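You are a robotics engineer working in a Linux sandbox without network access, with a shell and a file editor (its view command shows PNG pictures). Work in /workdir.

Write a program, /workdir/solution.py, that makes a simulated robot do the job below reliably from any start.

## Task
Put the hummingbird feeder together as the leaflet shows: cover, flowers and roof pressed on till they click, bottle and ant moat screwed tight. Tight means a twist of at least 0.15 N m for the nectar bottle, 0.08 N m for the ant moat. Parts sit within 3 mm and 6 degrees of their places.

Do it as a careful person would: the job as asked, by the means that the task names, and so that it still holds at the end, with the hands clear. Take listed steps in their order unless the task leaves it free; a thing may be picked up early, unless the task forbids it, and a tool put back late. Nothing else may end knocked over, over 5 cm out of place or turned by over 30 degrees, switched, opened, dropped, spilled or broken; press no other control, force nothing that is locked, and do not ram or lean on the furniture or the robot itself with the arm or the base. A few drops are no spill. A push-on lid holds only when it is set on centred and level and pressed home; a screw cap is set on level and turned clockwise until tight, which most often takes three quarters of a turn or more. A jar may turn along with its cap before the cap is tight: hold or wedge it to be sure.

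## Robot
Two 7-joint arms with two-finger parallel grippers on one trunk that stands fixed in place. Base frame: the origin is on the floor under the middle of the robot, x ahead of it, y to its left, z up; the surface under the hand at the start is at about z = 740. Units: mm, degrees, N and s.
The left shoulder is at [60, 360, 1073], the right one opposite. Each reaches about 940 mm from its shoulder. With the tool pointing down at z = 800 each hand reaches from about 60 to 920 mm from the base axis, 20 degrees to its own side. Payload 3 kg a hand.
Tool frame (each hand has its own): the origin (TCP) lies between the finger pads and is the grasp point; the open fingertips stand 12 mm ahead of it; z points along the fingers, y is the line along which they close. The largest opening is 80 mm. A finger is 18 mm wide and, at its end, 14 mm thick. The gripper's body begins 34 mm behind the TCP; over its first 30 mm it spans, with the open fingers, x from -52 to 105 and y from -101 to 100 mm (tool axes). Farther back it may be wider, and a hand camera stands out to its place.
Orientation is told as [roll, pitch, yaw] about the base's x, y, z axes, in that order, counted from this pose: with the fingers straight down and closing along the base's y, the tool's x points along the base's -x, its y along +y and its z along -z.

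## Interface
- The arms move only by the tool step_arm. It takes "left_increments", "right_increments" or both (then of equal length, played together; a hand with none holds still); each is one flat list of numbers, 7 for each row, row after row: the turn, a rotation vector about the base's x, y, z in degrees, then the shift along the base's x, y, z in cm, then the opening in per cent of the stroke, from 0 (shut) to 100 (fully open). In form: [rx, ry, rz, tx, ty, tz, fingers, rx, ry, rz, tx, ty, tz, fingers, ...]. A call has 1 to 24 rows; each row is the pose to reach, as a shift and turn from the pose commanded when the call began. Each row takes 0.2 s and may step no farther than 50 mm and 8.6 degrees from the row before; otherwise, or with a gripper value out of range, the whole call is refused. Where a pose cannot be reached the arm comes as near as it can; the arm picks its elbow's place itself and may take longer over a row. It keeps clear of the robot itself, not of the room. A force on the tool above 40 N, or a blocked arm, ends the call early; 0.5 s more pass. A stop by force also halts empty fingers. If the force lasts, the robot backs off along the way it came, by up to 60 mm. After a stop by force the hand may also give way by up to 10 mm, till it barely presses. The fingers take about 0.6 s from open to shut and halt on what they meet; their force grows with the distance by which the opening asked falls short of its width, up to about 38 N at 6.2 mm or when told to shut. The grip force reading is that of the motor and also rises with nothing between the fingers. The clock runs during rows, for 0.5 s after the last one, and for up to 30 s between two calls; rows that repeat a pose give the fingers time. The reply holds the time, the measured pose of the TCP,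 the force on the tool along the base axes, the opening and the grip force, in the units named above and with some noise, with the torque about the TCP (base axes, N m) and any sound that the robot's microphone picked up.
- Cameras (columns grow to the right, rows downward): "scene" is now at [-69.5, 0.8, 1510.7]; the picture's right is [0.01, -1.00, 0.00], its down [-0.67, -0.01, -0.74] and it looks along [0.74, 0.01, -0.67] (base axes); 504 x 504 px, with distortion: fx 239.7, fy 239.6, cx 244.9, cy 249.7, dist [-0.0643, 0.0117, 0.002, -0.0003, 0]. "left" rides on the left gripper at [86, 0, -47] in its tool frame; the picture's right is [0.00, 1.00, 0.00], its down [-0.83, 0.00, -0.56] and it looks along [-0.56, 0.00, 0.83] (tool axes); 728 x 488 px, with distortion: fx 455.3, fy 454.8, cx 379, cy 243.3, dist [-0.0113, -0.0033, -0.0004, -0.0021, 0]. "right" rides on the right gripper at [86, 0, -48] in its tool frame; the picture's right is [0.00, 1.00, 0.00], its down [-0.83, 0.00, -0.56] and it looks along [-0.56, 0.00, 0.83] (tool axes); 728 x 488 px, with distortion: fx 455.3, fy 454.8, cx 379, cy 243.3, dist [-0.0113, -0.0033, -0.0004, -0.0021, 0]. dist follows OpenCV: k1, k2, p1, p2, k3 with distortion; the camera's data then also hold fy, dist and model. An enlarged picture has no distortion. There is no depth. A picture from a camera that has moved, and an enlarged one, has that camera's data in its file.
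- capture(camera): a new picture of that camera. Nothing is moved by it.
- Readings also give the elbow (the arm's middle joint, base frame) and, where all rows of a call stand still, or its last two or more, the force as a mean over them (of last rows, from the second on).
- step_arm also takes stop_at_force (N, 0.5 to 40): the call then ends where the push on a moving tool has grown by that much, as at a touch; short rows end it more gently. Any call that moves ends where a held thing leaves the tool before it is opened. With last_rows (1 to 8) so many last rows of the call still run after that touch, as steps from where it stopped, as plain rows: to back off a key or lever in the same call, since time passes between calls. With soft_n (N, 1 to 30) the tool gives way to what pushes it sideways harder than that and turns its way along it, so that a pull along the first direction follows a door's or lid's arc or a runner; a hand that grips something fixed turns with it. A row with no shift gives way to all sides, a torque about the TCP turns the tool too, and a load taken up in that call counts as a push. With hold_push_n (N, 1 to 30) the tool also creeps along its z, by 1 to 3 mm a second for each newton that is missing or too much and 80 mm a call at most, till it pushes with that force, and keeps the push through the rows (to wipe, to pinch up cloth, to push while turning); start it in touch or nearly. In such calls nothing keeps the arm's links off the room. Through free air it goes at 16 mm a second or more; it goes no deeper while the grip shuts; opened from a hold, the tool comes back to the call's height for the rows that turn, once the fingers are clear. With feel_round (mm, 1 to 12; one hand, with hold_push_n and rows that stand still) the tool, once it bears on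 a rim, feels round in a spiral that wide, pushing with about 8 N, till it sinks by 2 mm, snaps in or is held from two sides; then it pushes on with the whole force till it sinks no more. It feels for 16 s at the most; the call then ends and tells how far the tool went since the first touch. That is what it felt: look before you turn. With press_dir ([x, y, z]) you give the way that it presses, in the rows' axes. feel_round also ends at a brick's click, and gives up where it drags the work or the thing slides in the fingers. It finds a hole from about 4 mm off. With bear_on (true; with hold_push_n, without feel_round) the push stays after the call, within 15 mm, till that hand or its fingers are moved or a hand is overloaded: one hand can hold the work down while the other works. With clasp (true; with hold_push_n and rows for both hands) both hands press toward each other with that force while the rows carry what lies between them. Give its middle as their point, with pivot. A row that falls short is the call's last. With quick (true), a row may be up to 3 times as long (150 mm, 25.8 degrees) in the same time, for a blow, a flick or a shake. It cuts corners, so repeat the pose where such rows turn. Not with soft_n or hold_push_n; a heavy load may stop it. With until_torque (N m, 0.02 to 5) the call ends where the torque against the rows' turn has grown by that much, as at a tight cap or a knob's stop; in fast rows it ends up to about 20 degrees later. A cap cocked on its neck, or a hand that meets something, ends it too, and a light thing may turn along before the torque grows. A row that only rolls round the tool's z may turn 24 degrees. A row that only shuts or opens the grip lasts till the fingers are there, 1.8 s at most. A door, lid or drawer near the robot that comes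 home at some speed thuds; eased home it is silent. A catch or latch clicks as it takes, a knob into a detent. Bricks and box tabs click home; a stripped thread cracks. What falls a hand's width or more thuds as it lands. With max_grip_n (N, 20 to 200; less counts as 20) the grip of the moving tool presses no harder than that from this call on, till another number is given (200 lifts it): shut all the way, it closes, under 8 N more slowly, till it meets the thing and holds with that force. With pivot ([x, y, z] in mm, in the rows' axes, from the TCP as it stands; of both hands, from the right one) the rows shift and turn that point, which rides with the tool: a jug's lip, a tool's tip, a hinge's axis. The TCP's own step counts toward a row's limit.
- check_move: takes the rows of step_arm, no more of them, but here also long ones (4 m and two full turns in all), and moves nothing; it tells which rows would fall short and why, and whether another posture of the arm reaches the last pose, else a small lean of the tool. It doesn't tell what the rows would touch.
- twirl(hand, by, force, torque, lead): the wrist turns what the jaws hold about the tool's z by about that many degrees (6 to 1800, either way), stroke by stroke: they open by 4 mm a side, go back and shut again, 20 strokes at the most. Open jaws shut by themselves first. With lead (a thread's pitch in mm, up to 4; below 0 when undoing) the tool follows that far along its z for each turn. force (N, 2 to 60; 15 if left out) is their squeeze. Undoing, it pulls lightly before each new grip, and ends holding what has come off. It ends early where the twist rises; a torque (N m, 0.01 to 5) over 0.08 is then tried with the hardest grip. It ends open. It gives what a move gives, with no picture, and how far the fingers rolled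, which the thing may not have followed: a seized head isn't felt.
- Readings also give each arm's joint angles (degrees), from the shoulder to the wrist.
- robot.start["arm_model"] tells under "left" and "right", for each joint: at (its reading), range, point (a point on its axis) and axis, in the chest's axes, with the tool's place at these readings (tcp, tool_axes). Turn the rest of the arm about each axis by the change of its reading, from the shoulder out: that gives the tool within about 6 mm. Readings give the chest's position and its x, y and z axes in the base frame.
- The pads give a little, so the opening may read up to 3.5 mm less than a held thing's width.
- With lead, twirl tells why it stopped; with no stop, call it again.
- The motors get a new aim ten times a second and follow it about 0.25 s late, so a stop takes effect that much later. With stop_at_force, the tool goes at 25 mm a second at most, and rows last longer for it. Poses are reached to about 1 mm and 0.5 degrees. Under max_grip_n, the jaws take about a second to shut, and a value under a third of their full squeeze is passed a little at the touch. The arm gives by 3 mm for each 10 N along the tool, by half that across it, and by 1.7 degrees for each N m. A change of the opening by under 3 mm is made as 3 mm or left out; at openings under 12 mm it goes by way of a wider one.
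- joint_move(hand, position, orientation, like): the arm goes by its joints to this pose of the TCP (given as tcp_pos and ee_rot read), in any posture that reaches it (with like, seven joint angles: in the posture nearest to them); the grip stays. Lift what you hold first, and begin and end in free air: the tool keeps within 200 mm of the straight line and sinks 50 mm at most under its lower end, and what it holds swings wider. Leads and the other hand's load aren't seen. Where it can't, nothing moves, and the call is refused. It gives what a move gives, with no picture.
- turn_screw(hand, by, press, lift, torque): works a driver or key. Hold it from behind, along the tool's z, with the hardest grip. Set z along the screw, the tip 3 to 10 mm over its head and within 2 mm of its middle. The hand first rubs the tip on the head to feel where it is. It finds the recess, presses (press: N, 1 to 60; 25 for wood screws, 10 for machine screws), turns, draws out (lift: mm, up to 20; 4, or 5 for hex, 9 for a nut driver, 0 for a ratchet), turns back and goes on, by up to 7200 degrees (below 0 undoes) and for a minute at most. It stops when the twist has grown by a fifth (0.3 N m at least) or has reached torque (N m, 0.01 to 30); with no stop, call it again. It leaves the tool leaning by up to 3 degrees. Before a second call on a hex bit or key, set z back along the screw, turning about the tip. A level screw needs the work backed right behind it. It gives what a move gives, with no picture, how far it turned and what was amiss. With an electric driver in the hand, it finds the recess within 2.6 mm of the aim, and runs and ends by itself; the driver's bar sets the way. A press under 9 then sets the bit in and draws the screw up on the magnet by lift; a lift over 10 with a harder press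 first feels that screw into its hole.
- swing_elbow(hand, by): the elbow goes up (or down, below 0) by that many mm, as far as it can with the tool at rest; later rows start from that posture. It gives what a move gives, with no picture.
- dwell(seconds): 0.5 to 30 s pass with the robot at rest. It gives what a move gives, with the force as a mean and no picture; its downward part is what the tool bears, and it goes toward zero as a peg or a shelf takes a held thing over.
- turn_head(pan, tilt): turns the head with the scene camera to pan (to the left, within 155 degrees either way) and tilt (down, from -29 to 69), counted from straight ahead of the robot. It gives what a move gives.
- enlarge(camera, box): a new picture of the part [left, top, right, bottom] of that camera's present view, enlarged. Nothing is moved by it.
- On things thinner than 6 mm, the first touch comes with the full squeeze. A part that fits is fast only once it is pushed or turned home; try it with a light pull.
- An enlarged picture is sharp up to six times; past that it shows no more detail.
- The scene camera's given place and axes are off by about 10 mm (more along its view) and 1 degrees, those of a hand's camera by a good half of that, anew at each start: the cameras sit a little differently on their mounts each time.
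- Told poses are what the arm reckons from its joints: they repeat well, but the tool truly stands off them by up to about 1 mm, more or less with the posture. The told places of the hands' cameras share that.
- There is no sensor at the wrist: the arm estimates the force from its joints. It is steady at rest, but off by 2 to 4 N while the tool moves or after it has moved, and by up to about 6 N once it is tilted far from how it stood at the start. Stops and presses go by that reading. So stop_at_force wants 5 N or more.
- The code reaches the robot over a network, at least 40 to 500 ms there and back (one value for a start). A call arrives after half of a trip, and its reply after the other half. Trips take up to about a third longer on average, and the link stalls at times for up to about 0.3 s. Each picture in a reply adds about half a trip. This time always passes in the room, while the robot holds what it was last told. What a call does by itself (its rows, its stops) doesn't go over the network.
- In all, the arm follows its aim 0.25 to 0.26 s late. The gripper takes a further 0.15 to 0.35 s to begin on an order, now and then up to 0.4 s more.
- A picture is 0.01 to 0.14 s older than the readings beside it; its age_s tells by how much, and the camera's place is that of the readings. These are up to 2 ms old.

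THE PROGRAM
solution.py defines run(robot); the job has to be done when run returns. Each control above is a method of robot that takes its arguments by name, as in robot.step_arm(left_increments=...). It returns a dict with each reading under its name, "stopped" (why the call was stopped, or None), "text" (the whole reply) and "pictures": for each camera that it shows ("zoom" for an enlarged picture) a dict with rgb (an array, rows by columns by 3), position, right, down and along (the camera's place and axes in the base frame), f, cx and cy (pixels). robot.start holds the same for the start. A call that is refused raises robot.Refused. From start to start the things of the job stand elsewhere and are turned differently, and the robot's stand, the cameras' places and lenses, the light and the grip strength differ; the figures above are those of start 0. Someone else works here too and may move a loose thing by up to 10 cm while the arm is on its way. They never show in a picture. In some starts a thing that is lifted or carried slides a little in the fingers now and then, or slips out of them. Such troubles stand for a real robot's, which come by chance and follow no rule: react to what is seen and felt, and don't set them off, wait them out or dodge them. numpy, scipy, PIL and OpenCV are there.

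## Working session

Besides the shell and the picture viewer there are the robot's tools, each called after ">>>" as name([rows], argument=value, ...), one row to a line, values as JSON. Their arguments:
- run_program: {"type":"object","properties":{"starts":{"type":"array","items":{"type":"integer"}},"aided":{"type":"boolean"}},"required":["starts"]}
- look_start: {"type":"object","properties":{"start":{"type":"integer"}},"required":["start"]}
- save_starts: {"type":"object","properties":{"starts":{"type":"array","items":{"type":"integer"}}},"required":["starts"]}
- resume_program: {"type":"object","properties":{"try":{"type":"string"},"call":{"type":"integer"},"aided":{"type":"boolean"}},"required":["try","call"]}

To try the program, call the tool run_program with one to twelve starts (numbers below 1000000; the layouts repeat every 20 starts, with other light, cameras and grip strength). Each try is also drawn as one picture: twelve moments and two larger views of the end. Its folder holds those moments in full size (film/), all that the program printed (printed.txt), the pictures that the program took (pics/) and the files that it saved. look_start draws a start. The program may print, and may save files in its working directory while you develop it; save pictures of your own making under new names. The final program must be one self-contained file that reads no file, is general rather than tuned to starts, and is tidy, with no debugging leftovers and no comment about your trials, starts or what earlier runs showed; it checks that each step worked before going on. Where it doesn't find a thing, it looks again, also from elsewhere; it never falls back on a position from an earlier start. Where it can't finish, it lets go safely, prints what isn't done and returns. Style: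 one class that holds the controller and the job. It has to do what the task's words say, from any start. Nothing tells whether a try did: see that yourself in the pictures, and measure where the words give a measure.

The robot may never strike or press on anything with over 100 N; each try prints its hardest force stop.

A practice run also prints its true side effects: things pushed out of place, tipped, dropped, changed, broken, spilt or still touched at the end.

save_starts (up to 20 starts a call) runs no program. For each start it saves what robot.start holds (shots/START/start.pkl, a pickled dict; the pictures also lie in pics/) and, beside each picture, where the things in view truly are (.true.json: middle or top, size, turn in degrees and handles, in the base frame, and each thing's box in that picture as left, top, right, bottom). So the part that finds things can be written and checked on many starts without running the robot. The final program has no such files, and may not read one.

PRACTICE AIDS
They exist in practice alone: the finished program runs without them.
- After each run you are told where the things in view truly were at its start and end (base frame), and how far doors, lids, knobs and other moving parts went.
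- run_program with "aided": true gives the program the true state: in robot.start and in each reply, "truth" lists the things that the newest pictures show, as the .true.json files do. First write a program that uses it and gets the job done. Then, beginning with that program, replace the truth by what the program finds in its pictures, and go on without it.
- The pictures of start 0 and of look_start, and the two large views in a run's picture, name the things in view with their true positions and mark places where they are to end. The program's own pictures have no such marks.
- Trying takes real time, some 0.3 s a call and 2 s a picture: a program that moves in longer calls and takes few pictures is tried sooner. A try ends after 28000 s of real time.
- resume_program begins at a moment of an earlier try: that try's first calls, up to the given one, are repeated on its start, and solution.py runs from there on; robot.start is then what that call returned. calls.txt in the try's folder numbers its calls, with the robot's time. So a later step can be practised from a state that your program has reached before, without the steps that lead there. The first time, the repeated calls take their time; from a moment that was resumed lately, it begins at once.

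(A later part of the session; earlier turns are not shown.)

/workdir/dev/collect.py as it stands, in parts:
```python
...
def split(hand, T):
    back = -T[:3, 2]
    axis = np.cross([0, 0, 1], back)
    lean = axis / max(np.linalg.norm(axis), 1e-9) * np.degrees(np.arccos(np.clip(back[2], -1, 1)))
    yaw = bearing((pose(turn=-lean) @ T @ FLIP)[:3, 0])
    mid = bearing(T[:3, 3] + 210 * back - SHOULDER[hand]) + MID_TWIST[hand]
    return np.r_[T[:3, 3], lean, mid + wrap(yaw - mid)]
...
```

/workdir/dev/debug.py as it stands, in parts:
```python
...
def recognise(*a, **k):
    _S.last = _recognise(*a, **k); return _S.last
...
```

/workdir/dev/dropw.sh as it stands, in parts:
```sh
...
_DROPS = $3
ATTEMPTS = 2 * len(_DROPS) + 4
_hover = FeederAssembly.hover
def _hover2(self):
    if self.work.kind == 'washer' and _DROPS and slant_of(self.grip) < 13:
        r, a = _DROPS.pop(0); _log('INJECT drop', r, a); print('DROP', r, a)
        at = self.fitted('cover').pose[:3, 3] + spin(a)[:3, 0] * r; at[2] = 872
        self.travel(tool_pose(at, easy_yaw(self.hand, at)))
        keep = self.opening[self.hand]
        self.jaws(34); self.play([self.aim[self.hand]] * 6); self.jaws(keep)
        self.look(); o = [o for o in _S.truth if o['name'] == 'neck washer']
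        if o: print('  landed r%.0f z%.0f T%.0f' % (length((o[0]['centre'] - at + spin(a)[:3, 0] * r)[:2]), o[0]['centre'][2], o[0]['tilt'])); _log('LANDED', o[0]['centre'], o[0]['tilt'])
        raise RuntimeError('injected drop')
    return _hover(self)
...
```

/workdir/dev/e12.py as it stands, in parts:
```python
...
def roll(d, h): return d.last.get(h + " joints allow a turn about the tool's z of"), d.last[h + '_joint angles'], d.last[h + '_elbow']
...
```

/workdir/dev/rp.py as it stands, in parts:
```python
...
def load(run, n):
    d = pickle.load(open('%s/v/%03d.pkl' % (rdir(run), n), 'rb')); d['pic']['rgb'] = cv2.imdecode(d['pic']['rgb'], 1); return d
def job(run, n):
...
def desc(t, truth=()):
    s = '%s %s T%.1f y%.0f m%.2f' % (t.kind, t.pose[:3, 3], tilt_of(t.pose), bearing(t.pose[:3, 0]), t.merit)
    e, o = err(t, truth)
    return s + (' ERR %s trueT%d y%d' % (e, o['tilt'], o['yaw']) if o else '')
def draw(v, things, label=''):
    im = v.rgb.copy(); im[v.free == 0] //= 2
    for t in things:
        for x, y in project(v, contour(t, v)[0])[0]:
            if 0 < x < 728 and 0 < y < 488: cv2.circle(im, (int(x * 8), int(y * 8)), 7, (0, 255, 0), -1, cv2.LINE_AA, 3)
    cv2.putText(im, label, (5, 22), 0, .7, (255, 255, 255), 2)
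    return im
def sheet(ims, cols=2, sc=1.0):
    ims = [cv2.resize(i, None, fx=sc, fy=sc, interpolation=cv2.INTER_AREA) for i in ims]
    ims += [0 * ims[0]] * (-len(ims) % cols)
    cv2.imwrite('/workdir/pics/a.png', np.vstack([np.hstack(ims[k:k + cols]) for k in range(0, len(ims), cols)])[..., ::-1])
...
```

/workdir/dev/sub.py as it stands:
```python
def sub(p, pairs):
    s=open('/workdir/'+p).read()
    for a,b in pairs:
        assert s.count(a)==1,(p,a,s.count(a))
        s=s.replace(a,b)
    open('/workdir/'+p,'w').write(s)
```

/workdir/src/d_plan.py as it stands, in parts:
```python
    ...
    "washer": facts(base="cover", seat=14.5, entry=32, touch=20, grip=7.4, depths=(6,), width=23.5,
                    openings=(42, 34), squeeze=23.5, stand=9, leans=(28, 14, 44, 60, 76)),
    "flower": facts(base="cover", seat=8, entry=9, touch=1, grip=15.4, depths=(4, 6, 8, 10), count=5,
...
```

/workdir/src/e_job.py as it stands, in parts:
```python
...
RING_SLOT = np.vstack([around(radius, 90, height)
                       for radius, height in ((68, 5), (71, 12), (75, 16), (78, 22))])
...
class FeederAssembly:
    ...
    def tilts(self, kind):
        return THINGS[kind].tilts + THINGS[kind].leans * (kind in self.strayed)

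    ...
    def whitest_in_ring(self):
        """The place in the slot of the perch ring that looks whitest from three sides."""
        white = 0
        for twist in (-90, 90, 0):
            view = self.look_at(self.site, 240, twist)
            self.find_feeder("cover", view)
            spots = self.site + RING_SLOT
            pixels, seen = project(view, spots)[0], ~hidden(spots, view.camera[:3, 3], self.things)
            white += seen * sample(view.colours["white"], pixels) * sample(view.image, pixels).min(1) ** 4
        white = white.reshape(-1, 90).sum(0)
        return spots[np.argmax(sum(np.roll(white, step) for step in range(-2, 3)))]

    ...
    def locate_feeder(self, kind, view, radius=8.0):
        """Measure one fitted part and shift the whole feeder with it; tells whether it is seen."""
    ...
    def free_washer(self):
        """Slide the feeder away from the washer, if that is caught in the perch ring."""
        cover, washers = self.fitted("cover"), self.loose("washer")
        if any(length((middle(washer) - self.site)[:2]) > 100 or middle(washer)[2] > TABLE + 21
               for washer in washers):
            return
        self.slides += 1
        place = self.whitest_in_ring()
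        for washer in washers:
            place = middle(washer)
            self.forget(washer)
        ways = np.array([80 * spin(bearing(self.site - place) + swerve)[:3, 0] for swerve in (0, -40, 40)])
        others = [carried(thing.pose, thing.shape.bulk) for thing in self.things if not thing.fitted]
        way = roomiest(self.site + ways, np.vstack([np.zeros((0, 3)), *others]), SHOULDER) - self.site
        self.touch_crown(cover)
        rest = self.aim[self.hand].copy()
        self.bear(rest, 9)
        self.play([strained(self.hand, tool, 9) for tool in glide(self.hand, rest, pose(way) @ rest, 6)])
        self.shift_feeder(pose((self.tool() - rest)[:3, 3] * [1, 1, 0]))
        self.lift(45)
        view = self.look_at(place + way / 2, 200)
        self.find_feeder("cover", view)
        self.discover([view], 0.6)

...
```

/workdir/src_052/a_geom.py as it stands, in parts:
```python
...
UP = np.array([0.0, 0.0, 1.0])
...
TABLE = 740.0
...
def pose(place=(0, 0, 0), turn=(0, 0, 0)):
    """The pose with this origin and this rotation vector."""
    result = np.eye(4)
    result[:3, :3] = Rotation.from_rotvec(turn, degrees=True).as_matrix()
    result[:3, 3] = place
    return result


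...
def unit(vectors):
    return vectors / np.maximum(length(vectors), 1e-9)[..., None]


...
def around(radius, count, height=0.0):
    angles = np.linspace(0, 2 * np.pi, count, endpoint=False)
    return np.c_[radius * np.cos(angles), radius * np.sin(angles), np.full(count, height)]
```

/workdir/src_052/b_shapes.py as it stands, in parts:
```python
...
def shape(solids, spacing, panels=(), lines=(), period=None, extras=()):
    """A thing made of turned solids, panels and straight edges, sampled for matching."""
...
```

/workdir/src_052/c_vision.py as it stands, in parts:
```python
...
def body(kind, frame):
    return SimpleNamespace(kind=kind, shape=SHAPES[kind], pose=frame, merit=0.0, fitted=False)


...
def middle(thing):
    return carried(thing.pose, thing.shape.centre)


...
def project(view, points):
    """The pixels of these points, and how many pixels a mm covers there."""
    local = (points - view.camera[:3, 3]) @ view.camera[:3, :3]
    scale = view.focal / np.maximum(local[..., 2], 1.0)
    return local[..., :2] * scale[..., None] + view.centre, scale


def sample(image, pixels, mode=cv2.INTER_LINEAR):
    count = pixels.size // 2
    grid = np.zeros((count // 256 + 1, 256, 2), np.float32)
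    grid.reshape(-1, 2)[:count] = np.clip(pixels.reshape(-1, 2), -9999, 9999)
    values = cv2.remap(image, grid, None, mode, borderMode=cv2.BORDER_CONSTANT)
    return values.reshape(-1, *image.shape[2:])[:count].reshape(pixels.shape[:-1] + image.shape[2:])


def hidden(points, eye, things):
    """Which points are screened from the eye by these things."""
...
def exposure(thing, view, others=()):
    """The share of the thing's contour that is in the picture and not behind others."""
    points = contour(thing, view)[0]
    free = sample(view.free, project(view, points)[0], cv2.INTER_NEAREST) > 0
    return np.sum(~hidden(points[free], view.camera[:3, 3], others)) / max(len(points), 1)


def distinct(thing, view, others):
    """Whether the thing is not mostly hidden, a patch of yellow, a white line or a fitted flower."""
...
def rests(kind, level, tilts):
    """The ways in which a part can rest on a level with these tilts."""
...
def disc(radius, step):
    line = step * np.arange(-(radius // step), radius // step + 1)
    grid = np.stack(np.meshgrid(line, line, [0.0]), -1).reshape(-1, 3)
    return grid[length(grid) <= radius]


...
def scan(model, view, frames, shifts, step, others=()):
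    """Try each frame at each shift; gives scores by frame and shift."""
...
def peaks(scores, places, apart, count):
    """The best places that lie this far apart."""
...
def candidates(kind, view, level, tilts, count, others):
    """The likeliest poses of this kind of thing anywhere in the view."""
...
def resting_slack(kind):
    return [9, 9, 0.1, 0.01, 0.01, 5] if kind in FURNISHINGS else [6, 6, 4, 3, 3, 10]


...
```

View /workdir/pics/a.png

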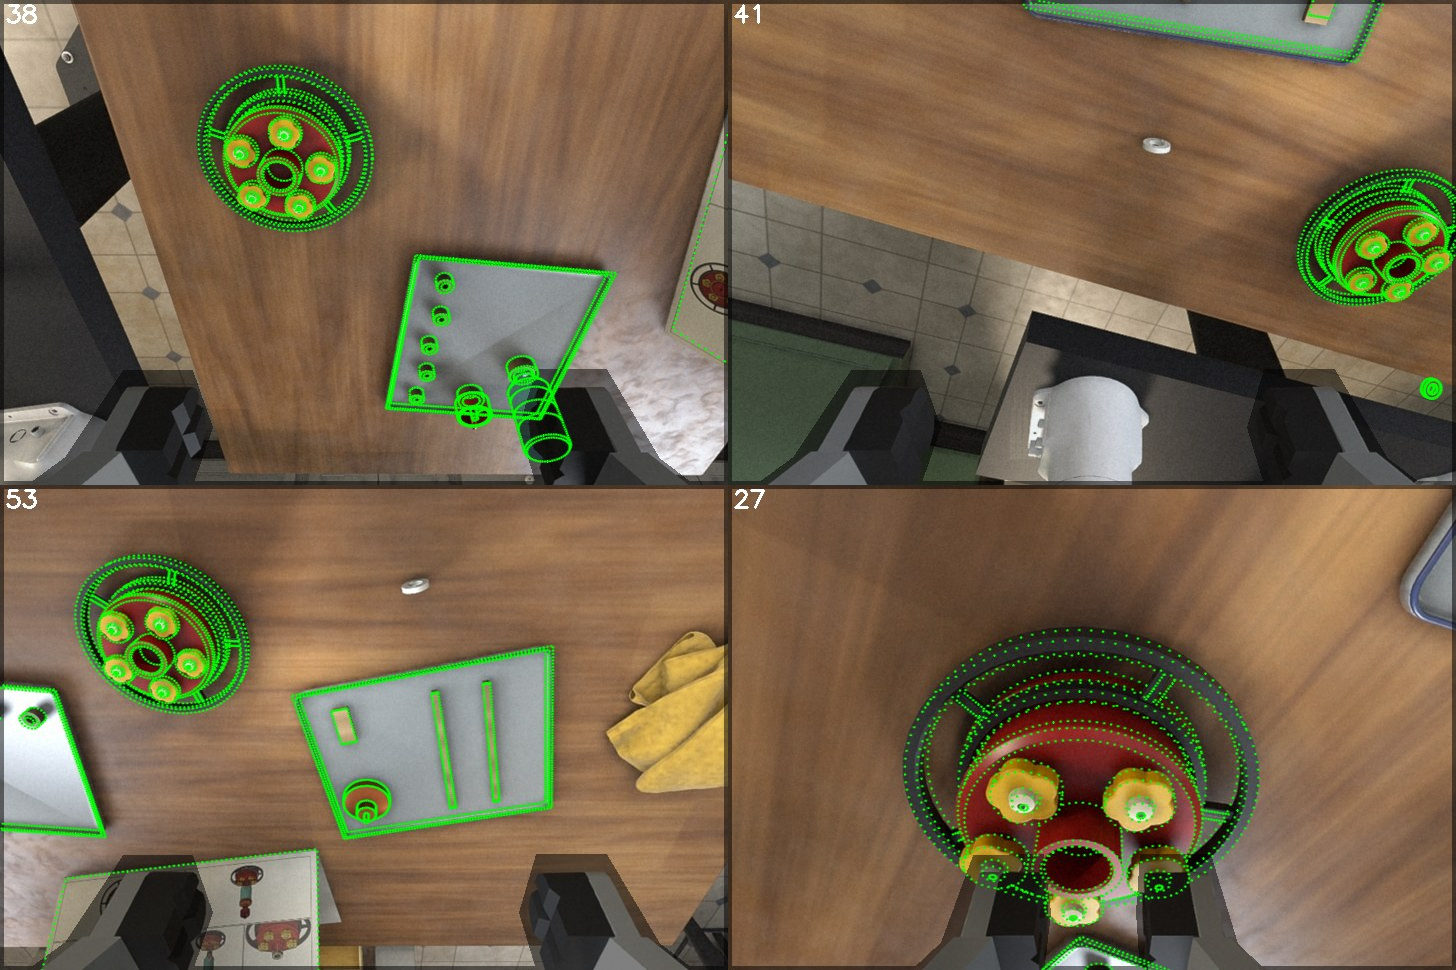

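```bash
cd /workdir && sed -n 14,48p runs/055_start140/log.txt | cut -c1-170 | grep -E "LOOK|whitest"; python3 - <<'E'
exec(open('dev/sub.py').read())
sub('src/d_plan.py',[("leans=(28, 14, 44, 60, 76)","leans=(28, 14, 44, 60, 76, 90)")])
E
cat > /tmp/t.py <<'E'
exec(open('/workdir/dev/rp.py').read())
for n in (41,53,57,38):
    j,v=job('055_140',n); j.things=[t for t in j.things if t.kind!='washer']
    t0=time.time()
    c=candidates('washer',v,TABLE+9,j.tilts('washer'),3,j.things)
    print(n,'%.1fs'%(time.time()-t0),[desc(t,v.truth) for t in c])
def score(ns,run='055_140'):
    white=0
    for n in ns:
        j,view=job(run,n)
        j.locate_feeder('cover',view)
        spots = j.site + RING_SLOT
        pixels, seen = project(view, spots)[0], ~hidden(spots, view.camera[:3, 3], j.things)
        white += seen * sample(view.colours["white"], pixels) * sample(view.image, pixels).min(1) ** 4
    white = white.reshape(-1, 90).sum(0)
    s=sum(np.roll(white, step) for step in range(-2, 3))
    print(ns,'max %.3f median %.4f at %d'%(s.max(),np.median(s),4*s.argmax()), np.sort(s)[::-1][:20:2]*100)
import re
L=open('/workdir/runs/055_start140/log.txt').read().split('\n')
for i,l in enumerate(L):
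    if 'whitest' in l:
        ns=[int(x.split('LOOK')[1].split()[0]) for x in L[i-7:i] if 'LOOK' in x][-3:]
        score(ns)
E
python3 /tmp/t.py
```

```text
 415.3 c14    LOOK 3 left [414.2  96.9 871.8] tw-0 sl0 j7 -46.5 cpu1
 419.8 c18     LOOK 4 left [479.1 134.  937.9] tw-2 sl0 j7 -46.9 cpu1
 425.1 c20     LOOK 5 left [491.7 129.5 937.3] tw-72 sl0 j7 -117.5 cpu3
 432.2 c22     LOOK 6 left [468.7 122.2 937.9] tw71 sl0 j7 26.0 cpu6
 436.5 c24    LOOK 7 left [356.8 108.3 979.7] tw75 sl0 j7 30.9 cpu8
 445.2 c27    LOOK 8 left [471.4 105.2 980.2] tw-95 sl0 j7 -138.0 cpu11
 453.9 c30    LOOK 9 left [356.6  88.  980.4] tw96 sl0 j7 52.2 cpu14
 462.9 c33      LOOK 10 left [536.  135.  979.9] tw-94 sl0 j7 -140.6 cpu16
 470.3 c36      LOOK 11 left [426.4 107.2 980.2] tw95 sl0 j7 52.9 cpu17
 474.9 c38      LOOK 12 left [465.4 178.8 980.1] tw-5 sl0 j7 -44.5 cpu18
 474.9 c38     whitest [421.2  91.1 745. ] site [481.3 123.  740. ]
 489.3 c45     LOOK 13 left [456.5 148.1 944.2] tw-18 sl0 j7 -60.4 cpu19
41 2.8s ['washer [284.7 -61.5 755.5] T33.4 y88 m0.72 ERR [-205.4 -504.8    3.6] trueT90 y-76', 'washer [280.2 180.2 761.8] T90.1 y-42 m0.50 ERR [-208.  -263.5    7.8] trueT90 y-76', 'washer [244.  476.9 758.1] T46.8 y4 m0.55 ERR [-247.8   34.9    5.8] trueT90 y-76']
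53 3.0s ['washer [897.5 172.4 759.2] T44.1 y-172 m0.68 ERR [ 409.2 -269.4    7. ] trueT90 y-76', 'washer [902.  144.3 759.1] T43.5 y-171 m0.76 ERR [ 413.7 -297.5    6.9] trueT90 y-76', 'washer [889.8 241.  758.5] T44.6 y174 m0.66 ERR [ 401.5 -201.1    6.3] trueT90 y-76']
57 2.8s ['washer [279.5 180.  761.9] T90.1 y-43 m0.52 ERR [-208.7 -263.7    7.9] trueT90 y-76', 'washer [244.3 304.7 758.6] T46.8 y0 m0.55 ERR [-247.6 -137.3    6.3] trueT90 y-76', 'washer [296.4 335.1 765.3] T32.2 y-137 m0.46 ERR [-192.6 -106.1   13.4] trueT90 y-76']
38 3.2s ['washer [ 825.5 -440.3  755.6] T25.4 y81 m0.55 ERR [ 335.4 -883.4    3.8] trueT90 y-76', 'washer [ 808.3 -439.6  755.5] T27.5 y88 m0.55 ERR [ 318.2 -882.7    3.7] trueT90 y-76', 'washer [ 594.9 -238.6  758.7] T41.3 y79 m0.57 ERR [ 104.6 -682.3    6.6] trueT90 y-76']
[10, 11, 12] max 1.566 median 0.0267 at 208 [156.6 115.2  87.8  61.6  38.4  22.6  21.7  18.9  15.7  14.1]
[34, 35, 36] max 0.187 median 0.0191 at 0 [18.7 17.9 16.8 16.4 14.  10.6 10.4  9.9  8.6  7.7]
[48, 49, 50] max 0.105 median 0.0020 at 232 [10.5 10.3  6.8  3.9  3.9  3.4  3.4  2.8  2.8  2.6]
```

```bash
cd /workdir && sed -n 1,366p src/c_vision.py
```

```text
# -------------------------------------------------------------------- vision


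def body(kind, frame):
    return SimpleNamespace(kind=kind, shape=SHAPES[kind], pose=frame, merit=0.0, fitted=False)


def placed(thing, frame):
    return SimpleNamespace(**{**vars(thing), "pose": frame})


def middle(thing):
    return carried(thing.pose, thing.shape.centre)


def lowest(thing):
    return carried(thing.pose, thing.shape.edges)[:, 2].min()


def ramp(values, low, high):
    return np.clip((values - low) / (high - low), 0, 1)


def colour_maps(rgb):
    """For each colour of the kit, how well each pixel agrees with it (0 to 1)."""
    smooth = cv2.GaussianBlur(rgb.astype(np.float32) / 255, (0, 0), 1.0)
    hue, saturation, value = cv2.split(cv2.cvtColor(smooth, cv2.COLOR_RGB2HSV))

    pallor = smooth.min(2)
    contrast = pallor / (cv2.blur(pallor, (81, 81)) + 0.01)
    glare = ramp(smooth[..., 1], 0.9, 0.98) * ramp(saturation, 0.08, 0.2)  # bright light pales yellow

    def near(wanted, width, slope):
        return ramp(abs(wrapped(hue - wanted)), width + slope, width)

    return {
        "red": near(358, 12, 5) * ramp(saturation, 0.35, 0.5),
        "yellow": near(48, 14, 5) * np.maximum(ramp(saturation, 0.4, 0.55), 0.55 * glare),
        "teal": near(147, 55, 20) * ramp(saturation, 0.08, 0.18),
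        "copper": near(20, 7, 6) * ramp(saturation, 0.42, 0.56),
        "brown": near(30, 15, 10) * ramp(saturation, 0.12, 0.25),
        "white": ramp(saturation, 0.5, 0.3) * ramp(contrast, 1.0, 1.2),
        "grey": ramp(saturation - 0.15 * near(230, 50, 30), 0.25, 0.15) * ramp(value, 0.15, 0.28),
        "black": ramp(saturation, 0.4, 0.25) * ramp(value, 0.75, 0.4),
    }


def told_pose(picture):
    camera = np.eye(4)
    camera[:3] = np.column_stack([picture[key] for key in ("right", "down", "along", "position")])
    return camera


def make_view(picture, tool, mount, opening):
    """A picture made ready for matching; mount is the camera's pose in the tool frame."""
    image = cv2.GaussianBlur(np.sqrt(picture["rgb"].astype(np.float32) / 255), (0, 0), 0.9)
    dx, dy = (cv2.Sobel(image, -1, *order, scale=1 / 8) for order in ((1, 0), (0, 1)))
    direction = np.dstack([(dx * dx - dy * dy).sum(2), 2 * (dx * dy).sum(2)])
    strength = length(direction)[..., None]
    view = SimpleNamespace(
        camera=tool @ mount, image=image, focal=picture["f"],
        centre=np.array([picture["cx"], picture["cy"]]), colours=colour_maps(picture["rgb"]),
        directions=direction / (strength + 0.015 ** 2), free=np.zeros(image.shape[:2], np.uint8))
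    view.free[4:-4, 4:-4] = 1
    for side in (-1, 1):
        for outline in ([(0, 13), (16, 13), (17, -8), (0, -8)],
                        [(2, -8), (17, -8), (30, -26), (30, -40), (2, -40)]):
            corners = [(x, side * (opening / 2 + y - 0.5), z) for y, z in outline for x in (-11, 11)]
            blank(view.free, view, carried(tool, corners))
    return view


def blank(image, view, points):
    """Clear the part of the image that these points span."""
    pixels = np.clip(project(view, points)[0], -9999, 9999)
    cv2.fillConvexPoly(image, cv2.convexHull(pixels.astype(np.int32)), 0)


def project(view, points):
    """The pixels of these points, and how many pixels a mm covers there."""
    local = (points - view.camera[:3, 3]) @ view.camera[:3, :3]
    scale = view.focal / np.maximum(local[..., 2], 1.0)
    return local[..., :2] * scale[..., None] + view.centre, scale


def sample(image, pixels, mode=cv2.INTER_LINEAR):
    count = pixels.size // 2
    grid = np.zeros((count // 256 + 1, 256, 2), np.float32)
    grid.reshape(-1, 2)[:count] = np.clip(pixels.reshape(-1, 2), -9999, 9999)
    values = cv2.remap(image, grid, None, mode, borderMode=cv2.BORDER_CONSTANT)
    return values.reshape(-1, *image.shape[2:])[:count].reshape(pixels.shape[:-1] + image.shape[2:])


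def hidden(points, eye, things):
    """Which points are screened from the eye by these things."""
    screened = np.zeros(len(points), bool)
    for thing in things:
        back = inverse(thing.pose)
        starts = carried(back, points)
        rays = unit(carried(back, eye) - starts)
        for solid in thing.shape.solids:
            offsets = solid.heart - starts
            nearest = (offsets * rays).sum(1)
            half = np.sqrt(np.maximum(solid.radius ** 2 - length(offsets) ** 2 + nearest ** 2, 0))
            meets = np.flatnonzero((half > 0) & (nearest + half > 0.6) & ~screened)
            if len(meets):
                steps = np.linspace(np.maximum(nearest - half, 0.6)[meets], (nearest + half)[meets],
                                    int(np.clip(2 * solid.radius, 20, 120)), axis=1)
                path = starts[meets, None] + rays[meets, None] * steps[..., None]
                screened[meets] = within(solid, path).any(1)
    return screened


def contour(thing, view, others=()):
    """The thing's edges and flanks that the camera can see: points and tangents."""
    eye = view.camera[:3, 3]
    points, tangents = [thing.shape.edges], [thing.shape.tangents]
    for solid in thing.shape.solids:
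        x, y, z = carried(inverse(thing.pose), eye) - solid.centre
        for (r0, z0), (r1, z1) in zip(solid.outline, np.roll(solid.outline, -1, 0)):
            count = int(np.hypot(r1 - r0, z1 - z0) / thing.shape.spacing)
            if z1 <= z0 or count < 2:
                continue
            cosine = (r0 + (r1 - r0) / (z1 - z0) * (z - z0)) / max(np.hypot(x, y), 1e-6)
            for side in (-1, 1) if abs(cosine) < 1 else ():
                angle = np.arctan2(y, x) + side * np.arccos(cosine)
                ends = [(r * np.cos(angle), r * np.sin(angle), h) for r, h in ((r0, z0), (r1, z1))]
                points.append(np.linspace(*ends, count + 2)[1:-1] + solid.centre)
                tangents.append(np.tile(unit(np.subtract(*ends)), (count, 1)))
    points = carried(thing.pose, np.vstack(points))
    seen = ~hidden(points, eye, [thing, *others])
    return points[seen], np.vstack(tangents)[seen] @ thing.pose[:3, :3].T


def skin(thing, view, others=()):
    """Points of the thing's surface that the camera can see, and their colours."""
    points = carried(thing.pose, thing.shape.skin)
    seen = ~hidden(points, view.camera[:3, 3], [thing, *others])
    return points[seen], thing.shape.colours[seen]


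def normals_of(view, points, tangents):
    along = unit(project(view, points + 0.1 * tangents)[0] - project(view, points)[0])
    return np.stack([along[..., 1], -along[..., 0]], -1)


def match_edges(view, points, tangents, reach):
    """For each contour point, the offset across it to the picture's edge, and a weight."""
    pixels, scale = project(view, points)
    normals = normals_of(view, points, tangents)
    window = np.maximum(reach * scale, 2.0)
    steps = np.linspace(-1.2, 1.2, 37)
    across = pixels[:, None] + normals[:, None] * np.outer(window, steps)[..., None]
    beside = normals[:, None, ::-1] * [-1.2, 1.2]
    profile = sum(sample(view.image, across + k * beside) for k in (-1, 0, 1)) / 3
    slope = length(profile[:, 2:] - profile[:, :-2]) / (window * (steps[2] - steps[0]))[:, None]
    peaks = (slope[:, 1:-1] >= slope[:, 2:]) & (slope[:, 1:-1] > slope[:, :-2])
    best = (peaks * slope[:, 1:-1] * np.exp(-steps[2:-2] ** 2)).argmax(1)
    rows = np.arange(len(points))
    before, peak, after = (slope[rows, best + k] for k in range(3))
    shift = np.clip(0.5 * (before - after) / (before - 2 * peak + after - 1e-9), -1, 1)
    offsets = (steps[best + 2] + shift * (steps[1] - steps[0])) * window
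    found = pixels + normals * offsets[:, None]
    doubled = np.c_[normals[:, 0] ** 2 - normals[:, 1] ** 2, 2 * normals.prod(1)]
    aligned = (unit(sample(view.directions, found)) * doubled).sum(1)
    free = sample(view.free, pixels, cv2.INTER_NEAREST) * sample(view.free, found, cv2.INTER_NEAREST)
    weights = peaks[rows, best] * ramp(peak, 0.003, 0.025) * ramp(aligned, 0.3, 0.8) * free
    return SimpleNamespace(points=points, pixels=pixels, scale=scale, normals=normals,
                           offsets=offsets, weights=weights, free=free > 0)


def fit(thing, views, slack, others=(), axes=None, reach=2.5, shifts=None):
    """Lay the thing's contour on the edges in the views.

    slack is how far it may be from its present pose: three shifts and three turns, about its
    middle or in the given frame. Given the shifts at which each view shows the thing, the camera's
    pose on its hand is adjusted to explain them, and that correction is returned.
    """
    axes, centre = (np.eye(3), middle(thing)) if axes is None else (axes[:3, :3], axes[:3, 3])
    mount_slack = np.array([4, 4, 7, 0.7, 0.7, 0.7]) * (1e-4 if shifts is None else 1)
    spread = np.r_[slack, mount_slack, [0.3] * 3 * len(views)]
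    start, cameras = thing.pose, [view.camera for view in views]
    state = np.zeros(len(spread))
    state[12:] = 0 if shifts is None else np.ravel(shifts)
    for window in reach * np.array([1, 0.7, 0.5, 0.35, 0.25, 0.2, 0.2]):
        matrix, vector = np.diag(spread ** -2.0), -state / spread ** 2
        for k, view in enumerate(views):
            points, tangents = contour(thing, view, others)
            if len(points) < 8:
                continue
            own = slice(12 + 3 * k, 15 + 3 * k)
            found = match_edges(view, points + state[own], tangents, window)
            turn, eye = view.camera[:3, :3], view.camera[:3, 3]
            depthwise = -((found.pixels - view.centre) * found.normals).sum(1) / view.focal
            pull = np.c_[found.normals, depthwise] @ turn.T
            rows = np.zeros((len(points), len(state)))
            rows[:, :3], rows[:, own], rows[:, 6:9] = pull @ axes, pull, -pull @ turn
            rows[:, 3:6] = np.radians(np.cross(points - centre - axes @ state[:3], pull)) @ axes
            rows[:, 9:12] = -np.radians(np.cross(points - eye, pull)) @ turn
            rows *= found.scale[:, None]
            tolerance = np.maximum(0.4 * window * found.scale, 0.6)
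            weights = found.weights / (1 + (found.offsets / tolerance) ** 2)
            weights *= min(1, 60 / max(found.weights.sum(), 1)) / 0.5 ** 2
            matrix += rows.T @ (rows * weights[:, None])
            vector += rows.T @ (weights * found.offsets)
        state += np.linalg.solve(matrix, vector)
        thing.pose = pose(centre + axes @ state[:3], axes @ state[3:6]) @ pose(-centre) @ start
        for view, camera in zip(views, cameras):
            view.camera = camera @ pose(state[6:9], state[9:12])
    return pose(state[6:9], state[9:12])


def merit(thing, view, others=()):
    """How well the view bears the thing out by its edges and colours, from 0 to 1."""
    points, tangents = contour(thing, view, others)
    spots, colours = skin(thing, view, others)
    if len(points) < 8 or len(spots) < 4:
        return 0.0
    found = match_edges(view, points, tangents, 0.6)
    pixels = project(view, spots)[0]
    free = sample(view.free, pixels, cv2.INTER_NEAREST) > 0
    close = ramp(abs(found.offsets) / np.maximum(0.5 * found.scale, 1.2), 1.5, 0.7)
    matching = sum((sample(view.colours[name], pixels) * (colours == name))[free].sum()
                   for name in set(colours))
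    borne_out = (np.sqrt(found.weights) * close).sum() / (found.free.sum() + 0.02 * len(points) + 3)
    allowance = 1.2 if thing.kind == "bottle" else 1.0  # it is see-through
    return allowance * borne_out * np.sqrt(matching / (free.sum() + 1))


def exposure(thing, view, others=()):
    """The share of the thing's contour that is in the picture and not behind others."""
    points = contour(thing, view)[0]
    free = sample(view.free, project(view, points)[0], cv2.INTER_NEAREST) > 0
    return np.sum(~hidden(points[free], view.camera[:3, 3], others)) / max(len(points), 1)


def distinct(thing, view, others):
    """Whether the thing is not mostly hidden, a patch of yellow, a white line or a fitted flower."""
    heads = [carried(other.pose, solid.heart) for other in others if other.kind == "cover"
             for solid in other.shape.solids if solid.colour == "yellow"]
    halo = project(view, middle(thing) + around(1.7 * thing.shape.radius, 24))[0]
    facing = abs(unit(middle(thing) - view.camera[:3, 3]) @ thing.pose[:3, 2])
    return (exposure(thing, view, others) > 0.4 * exposure(thing, view)
            and (thing.kind != "washer" or facing > 0.5)
            and all(length(head - middle(thing)) > 13 for head in heads)
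            and sample(view.colours["yellow"], halo).mean() < 0.6)


def resting(kind, tilt, heading, level):
    """The pose of a part that rests on this level, tipped by tilt, its middle over the origin."""
    frame = spin(heading) @ pose(turn=(0, -tilt, 0))
    frame[:2, 3] = -carried(frame, SHAPES[kind].centre)[:2]
    frame[2, 3] = level - carried(frame, SHAPES[kind].edges)[:, 2].min()
    return frame


def turns_of(model):
    """Turns about the shape's own axis that cover the ways it can look."""
    step = np.clip(200 / model.radius, 4, 18)
    return np.arange(-model.period / 2, model.period / 2, step) if model.period else [0]


def rests(kind, level, tilts):
    """The ways in which a part can rest on a level with these tilts."""
    model = SHAPES[kind]
    frames = []
    for tilt in tilts:
        swing = model.radius * np.sin(np.radians(tilt))
        headings = np.arange(0, 360, min(15, 600 / swing)) if tilt % 180 else turns_of(model)
        frames += [resting(kind, tilt, heading, level) for heading in headings]
    return frames


def disc(radius, step):
    line = step * np.arange(-(radius // step), radius // step + 1)
    grid = np.stack(np.meshgrid(line, line, [0.0]), -1).reshape(-1, 3)
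    return grid[length(grid) <= radius]


def thinned(count, most):
    return np.unique(np.linspace(0, count - 1, min(count, most)).astype(int))


def scan(model, view, frames, shifts, step, others=()):
    """Try each frame at each shift; gives scores by frame and shift."""
    anchor = shifts.mean(0)
    blur = max(0.4 * step * project(view, frames[0][:3, 3] + anchor)[1], 0.6)
    field = cv2.GaussianBlur(view.directions * view.free[..., None], (0, 0), blur)
    field *= 1 / max(np.percentile(length(field[::3, ::3]), 99), 0.1)
    scores = np.zeros((len(frames), len(shifts)))
    for score, frame in zip(scores, frames):
        thing = placed(model, pose(anchor) @ frame)
        points, tangents = contour(thing, view, others)
        spots, colours = skin(thing, view, others)
        if len(points) < 8 or len(spots) < 4:
            continue
        tint, seen = 0.0, 4.0
        for k in thinned(len(spots), 36):
            pixels = project(view, spots[k] - anchor + shifts)[0][None]
            free = sample(view.free, pixels, cv2.INTER_NEAREST)[0]
            tint, seen = tint + free * sample(view.colours[colours[k]], pixels)[0], seen + free
        tint /= seen
        likely = np.argsort(-tint)[:max(150, 9000 // len(frames))]
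        likely = likely[tint[likely] >= 0.4 * tint.max()]
        chosen = thinned(len(points), 180)
        moved = points[chosen, None] - anchor + shifts[likely]
        normals = normals_of(view, moved, tangents[chosen, None])
        pixels = project(view, moved)[0]
        doubled = np.stack([normals[..., 0] ** 2 - normals[..., 1] ** 2, 2 * normals.prod(-1)], -1)
        seen = sample(view.free, pixels, cv2.INTER_NEAREST).sum(0) + 0.15 * len(chosen)
        score[likely] = (sample(field, pixels) * doubled).sum((0, 2)) / seen * (0.3 + tint[likely])
    return scores


def recognise(model, view, frames, shifts, step, slack, others=(), axes=None, tries=4):
    """The best fit to the view that grows out of the most promising frames and shifts."""
    scores = scan(model, view, frames, shifts, step, others)
    best = None
    for k in np.argsort(-scores.max(1))[:tries]:
        thing = placed(model, pose(shifts[scores[k].argmax()]) @ frames[k])
        fit(thing, [view], slack, others, axes, reach=1.2 * step)
        thing.merit = merit(thing, view, others)
        if best is None or thing.merit > best.merit:
            best = thing
    return best


def peaks(scores, places, apart, count):
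    """The best places that lie this far apart."""
    scores, found = scores.copy(), []
    while len(found) < count and scores.max() > 0:
        found.append(places[scores.argmax()])
        scores[length(places - found[-1]) < apart] = 0
    return found


def candidates(kind, view, level, tilts, count, others):
    """The likeliest poses of this kind of thing anywhere in the view."""
    model = body(kind, np.eye(4))
    step = np.clip(model.shape.radius / 12, 3, 9)
    grid = np.stack(np.meshgrid(np.arange(200, 1050, step), np.arange(-650, 900, step), [0.0]), -1)
    grid = grid[sample(view.free, project(view, grid + level * UP)[0], cv2.INTER_NEAREST) > 0]
    if not len(grid):
        return []
    frames = rests(kind, level, tilts[:1]) + rests(kind, level, tilts[1:2])[::3]
    unexplained = copy(view)
    unexplained.colours = {name: image.copy() for name, image in view.colours.items()}
    for other in others:
        if other.kind not in FURNISHINGS and exposure(other, view):
            for solid in other.shape.solids:
                rims = np.vstack([around(radius, 16, height) for radius, height in solid.outline])
                blank(unexplained.colours[solid.colour], view, carried(other.pose, rims + solid.centre))
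    scores = scan(model, unexplained, frames, grid, step).max(0)
    return [recognise(model, view, rests(kind, level, tilts), place + disc(3 * step, step / 2),
                      step / 2, resting_slack(kind), others, tries=3)
            for place in peaks(scores, grid, min(model.shape.radius, 60), count)]


def resting_slack(kind):
    return [9, 9, 0.1, 0.01, 0.01, 5] if kind in FURNISHINGS else [6, 6, 4, 3, 3, 10]


def uprighted(frame):
    return swivelled(frame, -lean_of(frame[:3, 2]))
```

```bash
cd /workdir && cat > /tmp/t.py <<'E'
exec(open('/workdir/dev/rp.py').read())
P=np.array([490,442,754.])
ims=[]
for n in range(38,135):
    if not os.path.exists('/workdir/runs/055_start140/v/%03d.pkl'%n): break
    d=load('055_140',n)
    if d['tool'][2,3]<1100: continue
    j,v=job('055_140',n); j.things=[t for t in j.things if t.kind!='washer']
    px,sc=project(v,P)
    if not (10<px[0]<718 and 10<px[1]<478): continue
    f=recognise(body('washer',np.eye(4)),v,rests('washer',749,j.tilts('washer')),P*[1,1,0]+disc(12,1.5),1.5,resting_slack('washer'),j.things,tries=3)
    halo = project(v, middle(f) + around(1.7 * f.shape.radius, 72))[0]
    facing = abs(unit(middle(f) - v.camera[:3, 3]) @ f.pose[:3, 2])
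    print(n,desc(f,v.truth),'facing %.2f halo %.2f'%(facing,sample(v.colours['white'],halo).max()))
    if len(ims)<4: ims+= [draw(v,[f],str(n)),np.dstack([v.colours['white']*255]*3).astype(np.uint8)]
sheet(ims)
E
python3 /tmp/t.py
```

```text
39 washer [497.3 449.6 761.7] T93.6 y-178 m0.84 ERR [4.8 7.5 7.6] trueT90 y-76 facing 0.02 halo 1.00
41 washer [489.2 444.5 760.6] T90.8 y13 m0.82 ERR [1.7 3.1 6.5] trueT90 y-76 facing 0.34 halo 0.00
53 washer [485.7 441.3 760.5] T88.8 y-167 m0.81 ERR [-1.9 -0.1  6.6] trueT90 y-76 facing 0.27 halo 0.00
55 washer [491.8 446.5 759.8] T85.3 y-178 m0.81 ERR [4.3 4.6 6. ] trueT90 y-76 facing 0.04 halo 1.00
57 washer [494.  445.7 759.9] T89.5 y13 m0.81 ERR [1.6 3.2 5.9] trueT90 y-76 facing 0.34 halo 0.00
65 washer [485.7 441.3 759.5] T89.3 y-167 m0.79 ERR [-1.9 -0.1  5.5] trueT90 y-76 facing 0.28 halo 0.00
67 washer [489.3 439.7 761.9] T80.5 y-167 m0.81 ERR [ 1.7 -1.7  8.3] trueT90 y-76 facing 0.08 halo 1.00
75 washer [493.9 445.1 760. ] T89.6 y13 m0.81 ERR [1.5 2.5 6. ] trueT90 y-76 facing 0.34 halo 0.00
86 washer [491.2 442.3 760.2] T91.1 y-167 m0.76 ERR [-1.2 -0.3  6.1] trueT90 y-76 facing 0.27 halo 0.02
88 washer [497.  439.6 761. ] T93.3 y-178 m0.76 ERR [ 4.5 -2.4  6.8] trueT90 y-76 facing 0.03 halo 1.00
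90 washer [493.8 445.1 759.7] T89.0 y13 m0.81 ERR [1.4 2.5 5.7] trueT90 y-76 facing 0.33 halo 0.00
99 washer [491.5 442.  758.5] T90.7 y-168 m0.76 ERR [-1.  -0.6  4.5] trueT90 y-76 facing 0.28 halo 0.00
101 washer [492.  439.8 760.7] T86.9 y-178 m0.77 ERR [ 4.5 -2.2  6.9] trueT90 y-76 facing 0.02 halo 1.00
109 washer [488.4 444.2 760.6] T91.1 y13 m0.80 ERR [0.8 2.7 6.5] trueT90 y-76 facing 0.33 halo 0.00
110 washer [491.3 441.6 758.4] T90.6 y-167 m0.76 ERR [-1.1 -1.   4.4] trueT90 y-76 facing 0.28 halo 0.00
112 washer [490.1 442.2 761.5] T82.2 y-168 m0.83 ERR [2.5 0.6 7.8] trueT90 y-76 facing 0.05 halo 1.00
116 washer [489.3 444.  761. ] T90.9 y12 m0.78 ERR [1.7 2.6 6.9] trueT90 y-76 facing 0.33 halo 0.00
119 washer [486.3 440.9 758.9] T88.7 y-167 m0.75 ERR [-1.3 -0.5  5. ] trueT90 y-76 facing 0.27 halo 0.00
121 washer [498.8 446.1 761.1] T93.6 y-178 m0.84 ERR [6.3 4.1 7. ] trueT90 y-76 facing 0.03 halo 1.00
125 washer [488.6 444.5 760.3] T90.3 y13 m0.77 ERR [1.  3.1 6.3] trueT90 y-76 facing 0.34 halo 0.00
133 washer [485.7 441.  759.9] T89.3 y-167 m0.79 ERR [-1.8 -0.4  5.9] trueT90 y-76 facing 0.28 halo 0.00
```

View /workdir/pics/a.png

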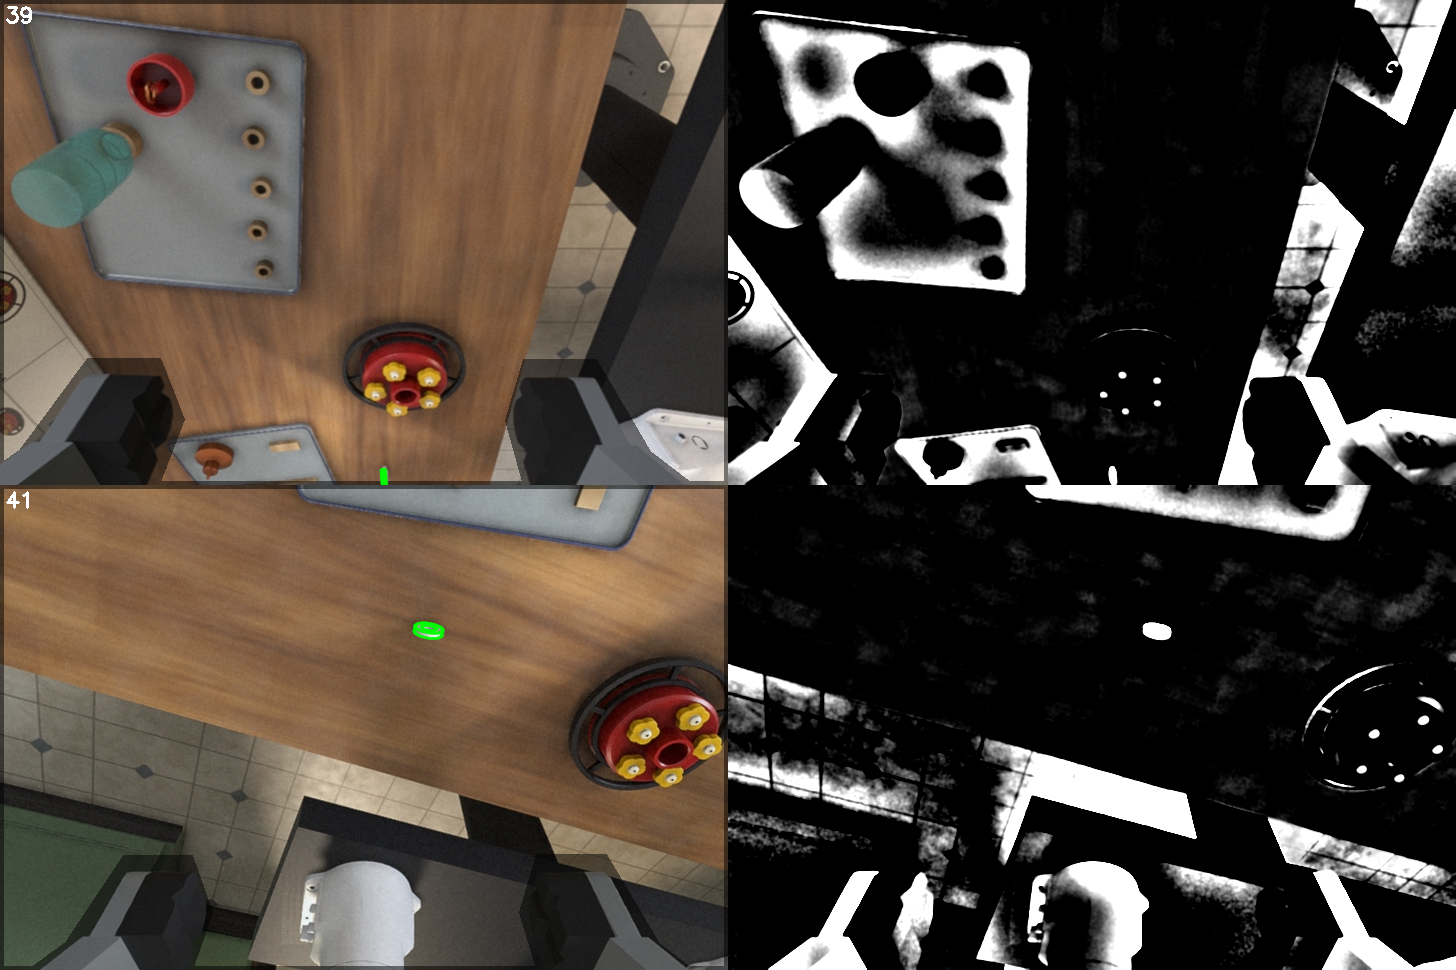

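```bash
cd /workdir && cat dev/resume.sh; sed -n '283,292p' runs/055_start140/calls.txt | cut -c1-160; python3 - <<'E'
exec(open('dev/sub.py').read())
sub('src/c_vision.py',[
("""    halo = project(view, middle(thing) + around(1.7 * thing.shape.radius, 24))[0]
    facing = abs(unit(middle(thing) - view.camera[:3, 3]) @ thing.pose[:3, 2])
""","""    halo = project(view, middle(thing) + around(1.7 * thing.shape.radius, 72))[0]
    facing = abs(unit(middle(thing) - view.camera[:3, 3]) @ thing.pose[:3, 2])
    alone = sample(view.colours["white"] * view.free, halo).max() < 0.4
"""),
("""(thing.kind != "washer" or facing > 0.5)""","""(thing.kind != "washer" or facing > 0.5 or alone)"""),
("""def candidates(kind,""",'''def specks(view, places):
    """How much each place looks like a white patch of the washer's size that stands alone."""
    core, halo = (sample(view.colours["white"], project(view, places[:, None] + ring)[0]).mean(1)
                  for ring in (disc(10, 5), around(24, 24)))
    return core - 3 * halo - 0.2


def candidates(kind,'''),
("""    scores = scan(model, unexplained, frames, grid, step).max(0)
    return [recognise(model, view, rests(kind, level, tilts), place + disc(3 * step, step / 2),
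                      step / 2, resting_slack(kind), others, tries=3)
            for place in peaks(scores, grid, min(model.shape.radius, 60), count)]
""","""    scores = scan(model, unexplained, frames, grid, step).max(0)
    places = peaks(scores, grid, min(model.shape.radius, 60), count)
    if kind == "washer" and len(tilts) > 1:  # after a fall it may even stand on its edge
        places += peaks(specks(unexplained, grid + level * UP), grid, 30, 2)
    return [recognise(model, view, rests(kind, level, tilts), place + disc(3 * step, step / 2),
                      step / 2, resting_slack(kind), others, tries=3) for place in places]
"""),
])
E
cat > /tmp/t.py <<'E'
exec(open('/workdir/dev/rp.py').read())
for n in (38,39,40,41,52,53,54,57,65,86,31,32,33,43,44,45):
    j,v=job('055_140',n); j.things=[t for t in j.things if t.kind!='washer']
    t0=time.time()
    c=candidates('washer',v,TABLE+9,j.tilts('washer'),3,j.things)
    print(n,'%.1fs'%(time.time()-t0),len(c),[(k,desc(t,v.truth)) for k,t in enumerate(c) if t.merit>.5 and distinct(t,v,j.things) and exposure(t,v)>.55])
E
python3 /tmp/t.py
```

```text
#!/bin/bash
# dev/resume.sh RUN_DIR CALL : builds solution.py that goes on from the step that began at that call
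cd /workdir; dev/build.sh
python3 - "$1" "$2" <<'P'
import sys,base64
b=open('runs/%s/v/state_c%s.pkl'%(sys.argv[1],sys.argv[2]),'rb').read()
open('solution.py','a').write('\nimport base64\nRESUME=_pickle.loads(base64.b64decode(%r))\n'%base64.b64encode(b))
P
283 580.0 s step_arm
284 584.1 s step_arm
285 585.4 s step_arm
286 587.1 s step_arm
287 588.1 s step_arm
288 588.2 s enlarge
289 589.6 s step_arm
290 591.2 s step_arm
291 592.6 s step_arm
292 592.7 s enlarge
38 4.1s 5 []
39 4.0s 5 []
40 3.1s 4 [(0, 'washer [291.5 -67.6 761.9] T31.3 y-178 m0.52 ERR [-197.2 -509.5   10. ] trueT90 y-76')]
41 4.0s 5 [(3, 'washer [494.5 445.9 761. ] T88.8 y13 m0.82 ERR [2.  3.3 7.1] trueT90 y-76')]
52 4.5s 5 []
53 4.9s 5 [(3, 'washer [490.5 442.5 761.3] T91.1 y-167 m0.81 ERR [-1.9 -0.1  7.3] trueT90 y-76')]
54 4.9s 5 []
57 4.4s 5 [(3, 'washer [493.8 445.6 759.3] T89.2 y13 m0.82 ERR [1.4 3.  5.3] trueT90 y-76')]
65 4.7s 5 [(3, 'washer [485.8 441.4 759. ] T89.4 y-167 m0.78 ERR [-1.7 -0.   5. ] trueT90 y-76')]
86 4.6s 5 [(3, 'washer [491.2 442.3 760.3] T91.2 y-167 m0.75 ERR [-1.3 -0.3  6.3] trueT90 y-76')]
31 4.1s 5 [(3, 'washer [489.1 440.3 755.8] T43.1 y146 m0.55 ERR [ 0.5 -2.7  3.6] trueT90 y-76')]
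32 4.0s 5 [(3, 'washer [496.2 441.2 758.4] T89.7 y13 m0.86 ERR [ 3.8 -1.4  4.4] trueT90 y-76')]
33 4.1s 5 []
43 4.0s 5 []
44 4.1s 5 []
45 3.9s 5 []
```

```bash
cd /workdir && python3 - <<'E'
exec(open('dev/sub.py').read())
sub('src/e_job.py',[
('''"""The place in the slot of the perch ring that looks whitest from three sides."""''',
 '''"""The place in the slot of the perch ring that looks whitest from three sides, and how white."""'''),
("""        white = white.reshape(-1, 90).sum(0)
        return spots[np.argmax(sum(np.roll(white, step) for step in range(-2, 3)))]
""","""        white = sum(np.roll(white.reshape(-1, 90).sum(0), step) for step in range(-2, 3))
        return spots[white.argmax()], white.max()
"""),
("""        place = self.whitest_in_ring()
        for washer in washers:
""","""        place, whiteness = self.whitest_in_ring()
        if not washers and whiteness < 0.4 and self.slides == 1:  # look elsewhere first
            return
        for washer in washers:
"""),
])
import pickle,sys
d=pickle.load(open('runs/055_start140/v/027.pkl','rb'))
pickle.dump(d['state'],open('runs/055_start140/v/state_c287.pkl','wb'))
E
dev/dropw.sh 055_start140 287 "[(22,40),(24,112),(20,185),(45,40)]"; sed -i 's/^ATTEMPTS = 2 \* len(_DROPS) + 4/ATTEMPTS = 2 * len(_DROPS) + 3/' solution.py; sed -i "s/if self.work.kind == 'washer' and _DROPS and slant_of(self.grip) < 13:/if self.work.kind == 'washer' and _DROPS and slant_of(self.grip) < 13 and self.holds() and _S.n:/" solution.py; grep -n "_DROPS" solution.py
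```

```text
1779 solution.py
1784:_DROPS = [(22,40),(24,112),(20,185),(45,40)]
1785:ATTEMPTS = 2 * len(_DROPS) + 3
1788:    if self.work.kind == 'washer' and _DROPS and slant_of(self.grip) < 13 and self.holds() and _S.n:
1789:        r, a = _DROPS.pop(0); _log('INJECT drop', r, a); print('DROP', r, a)
```

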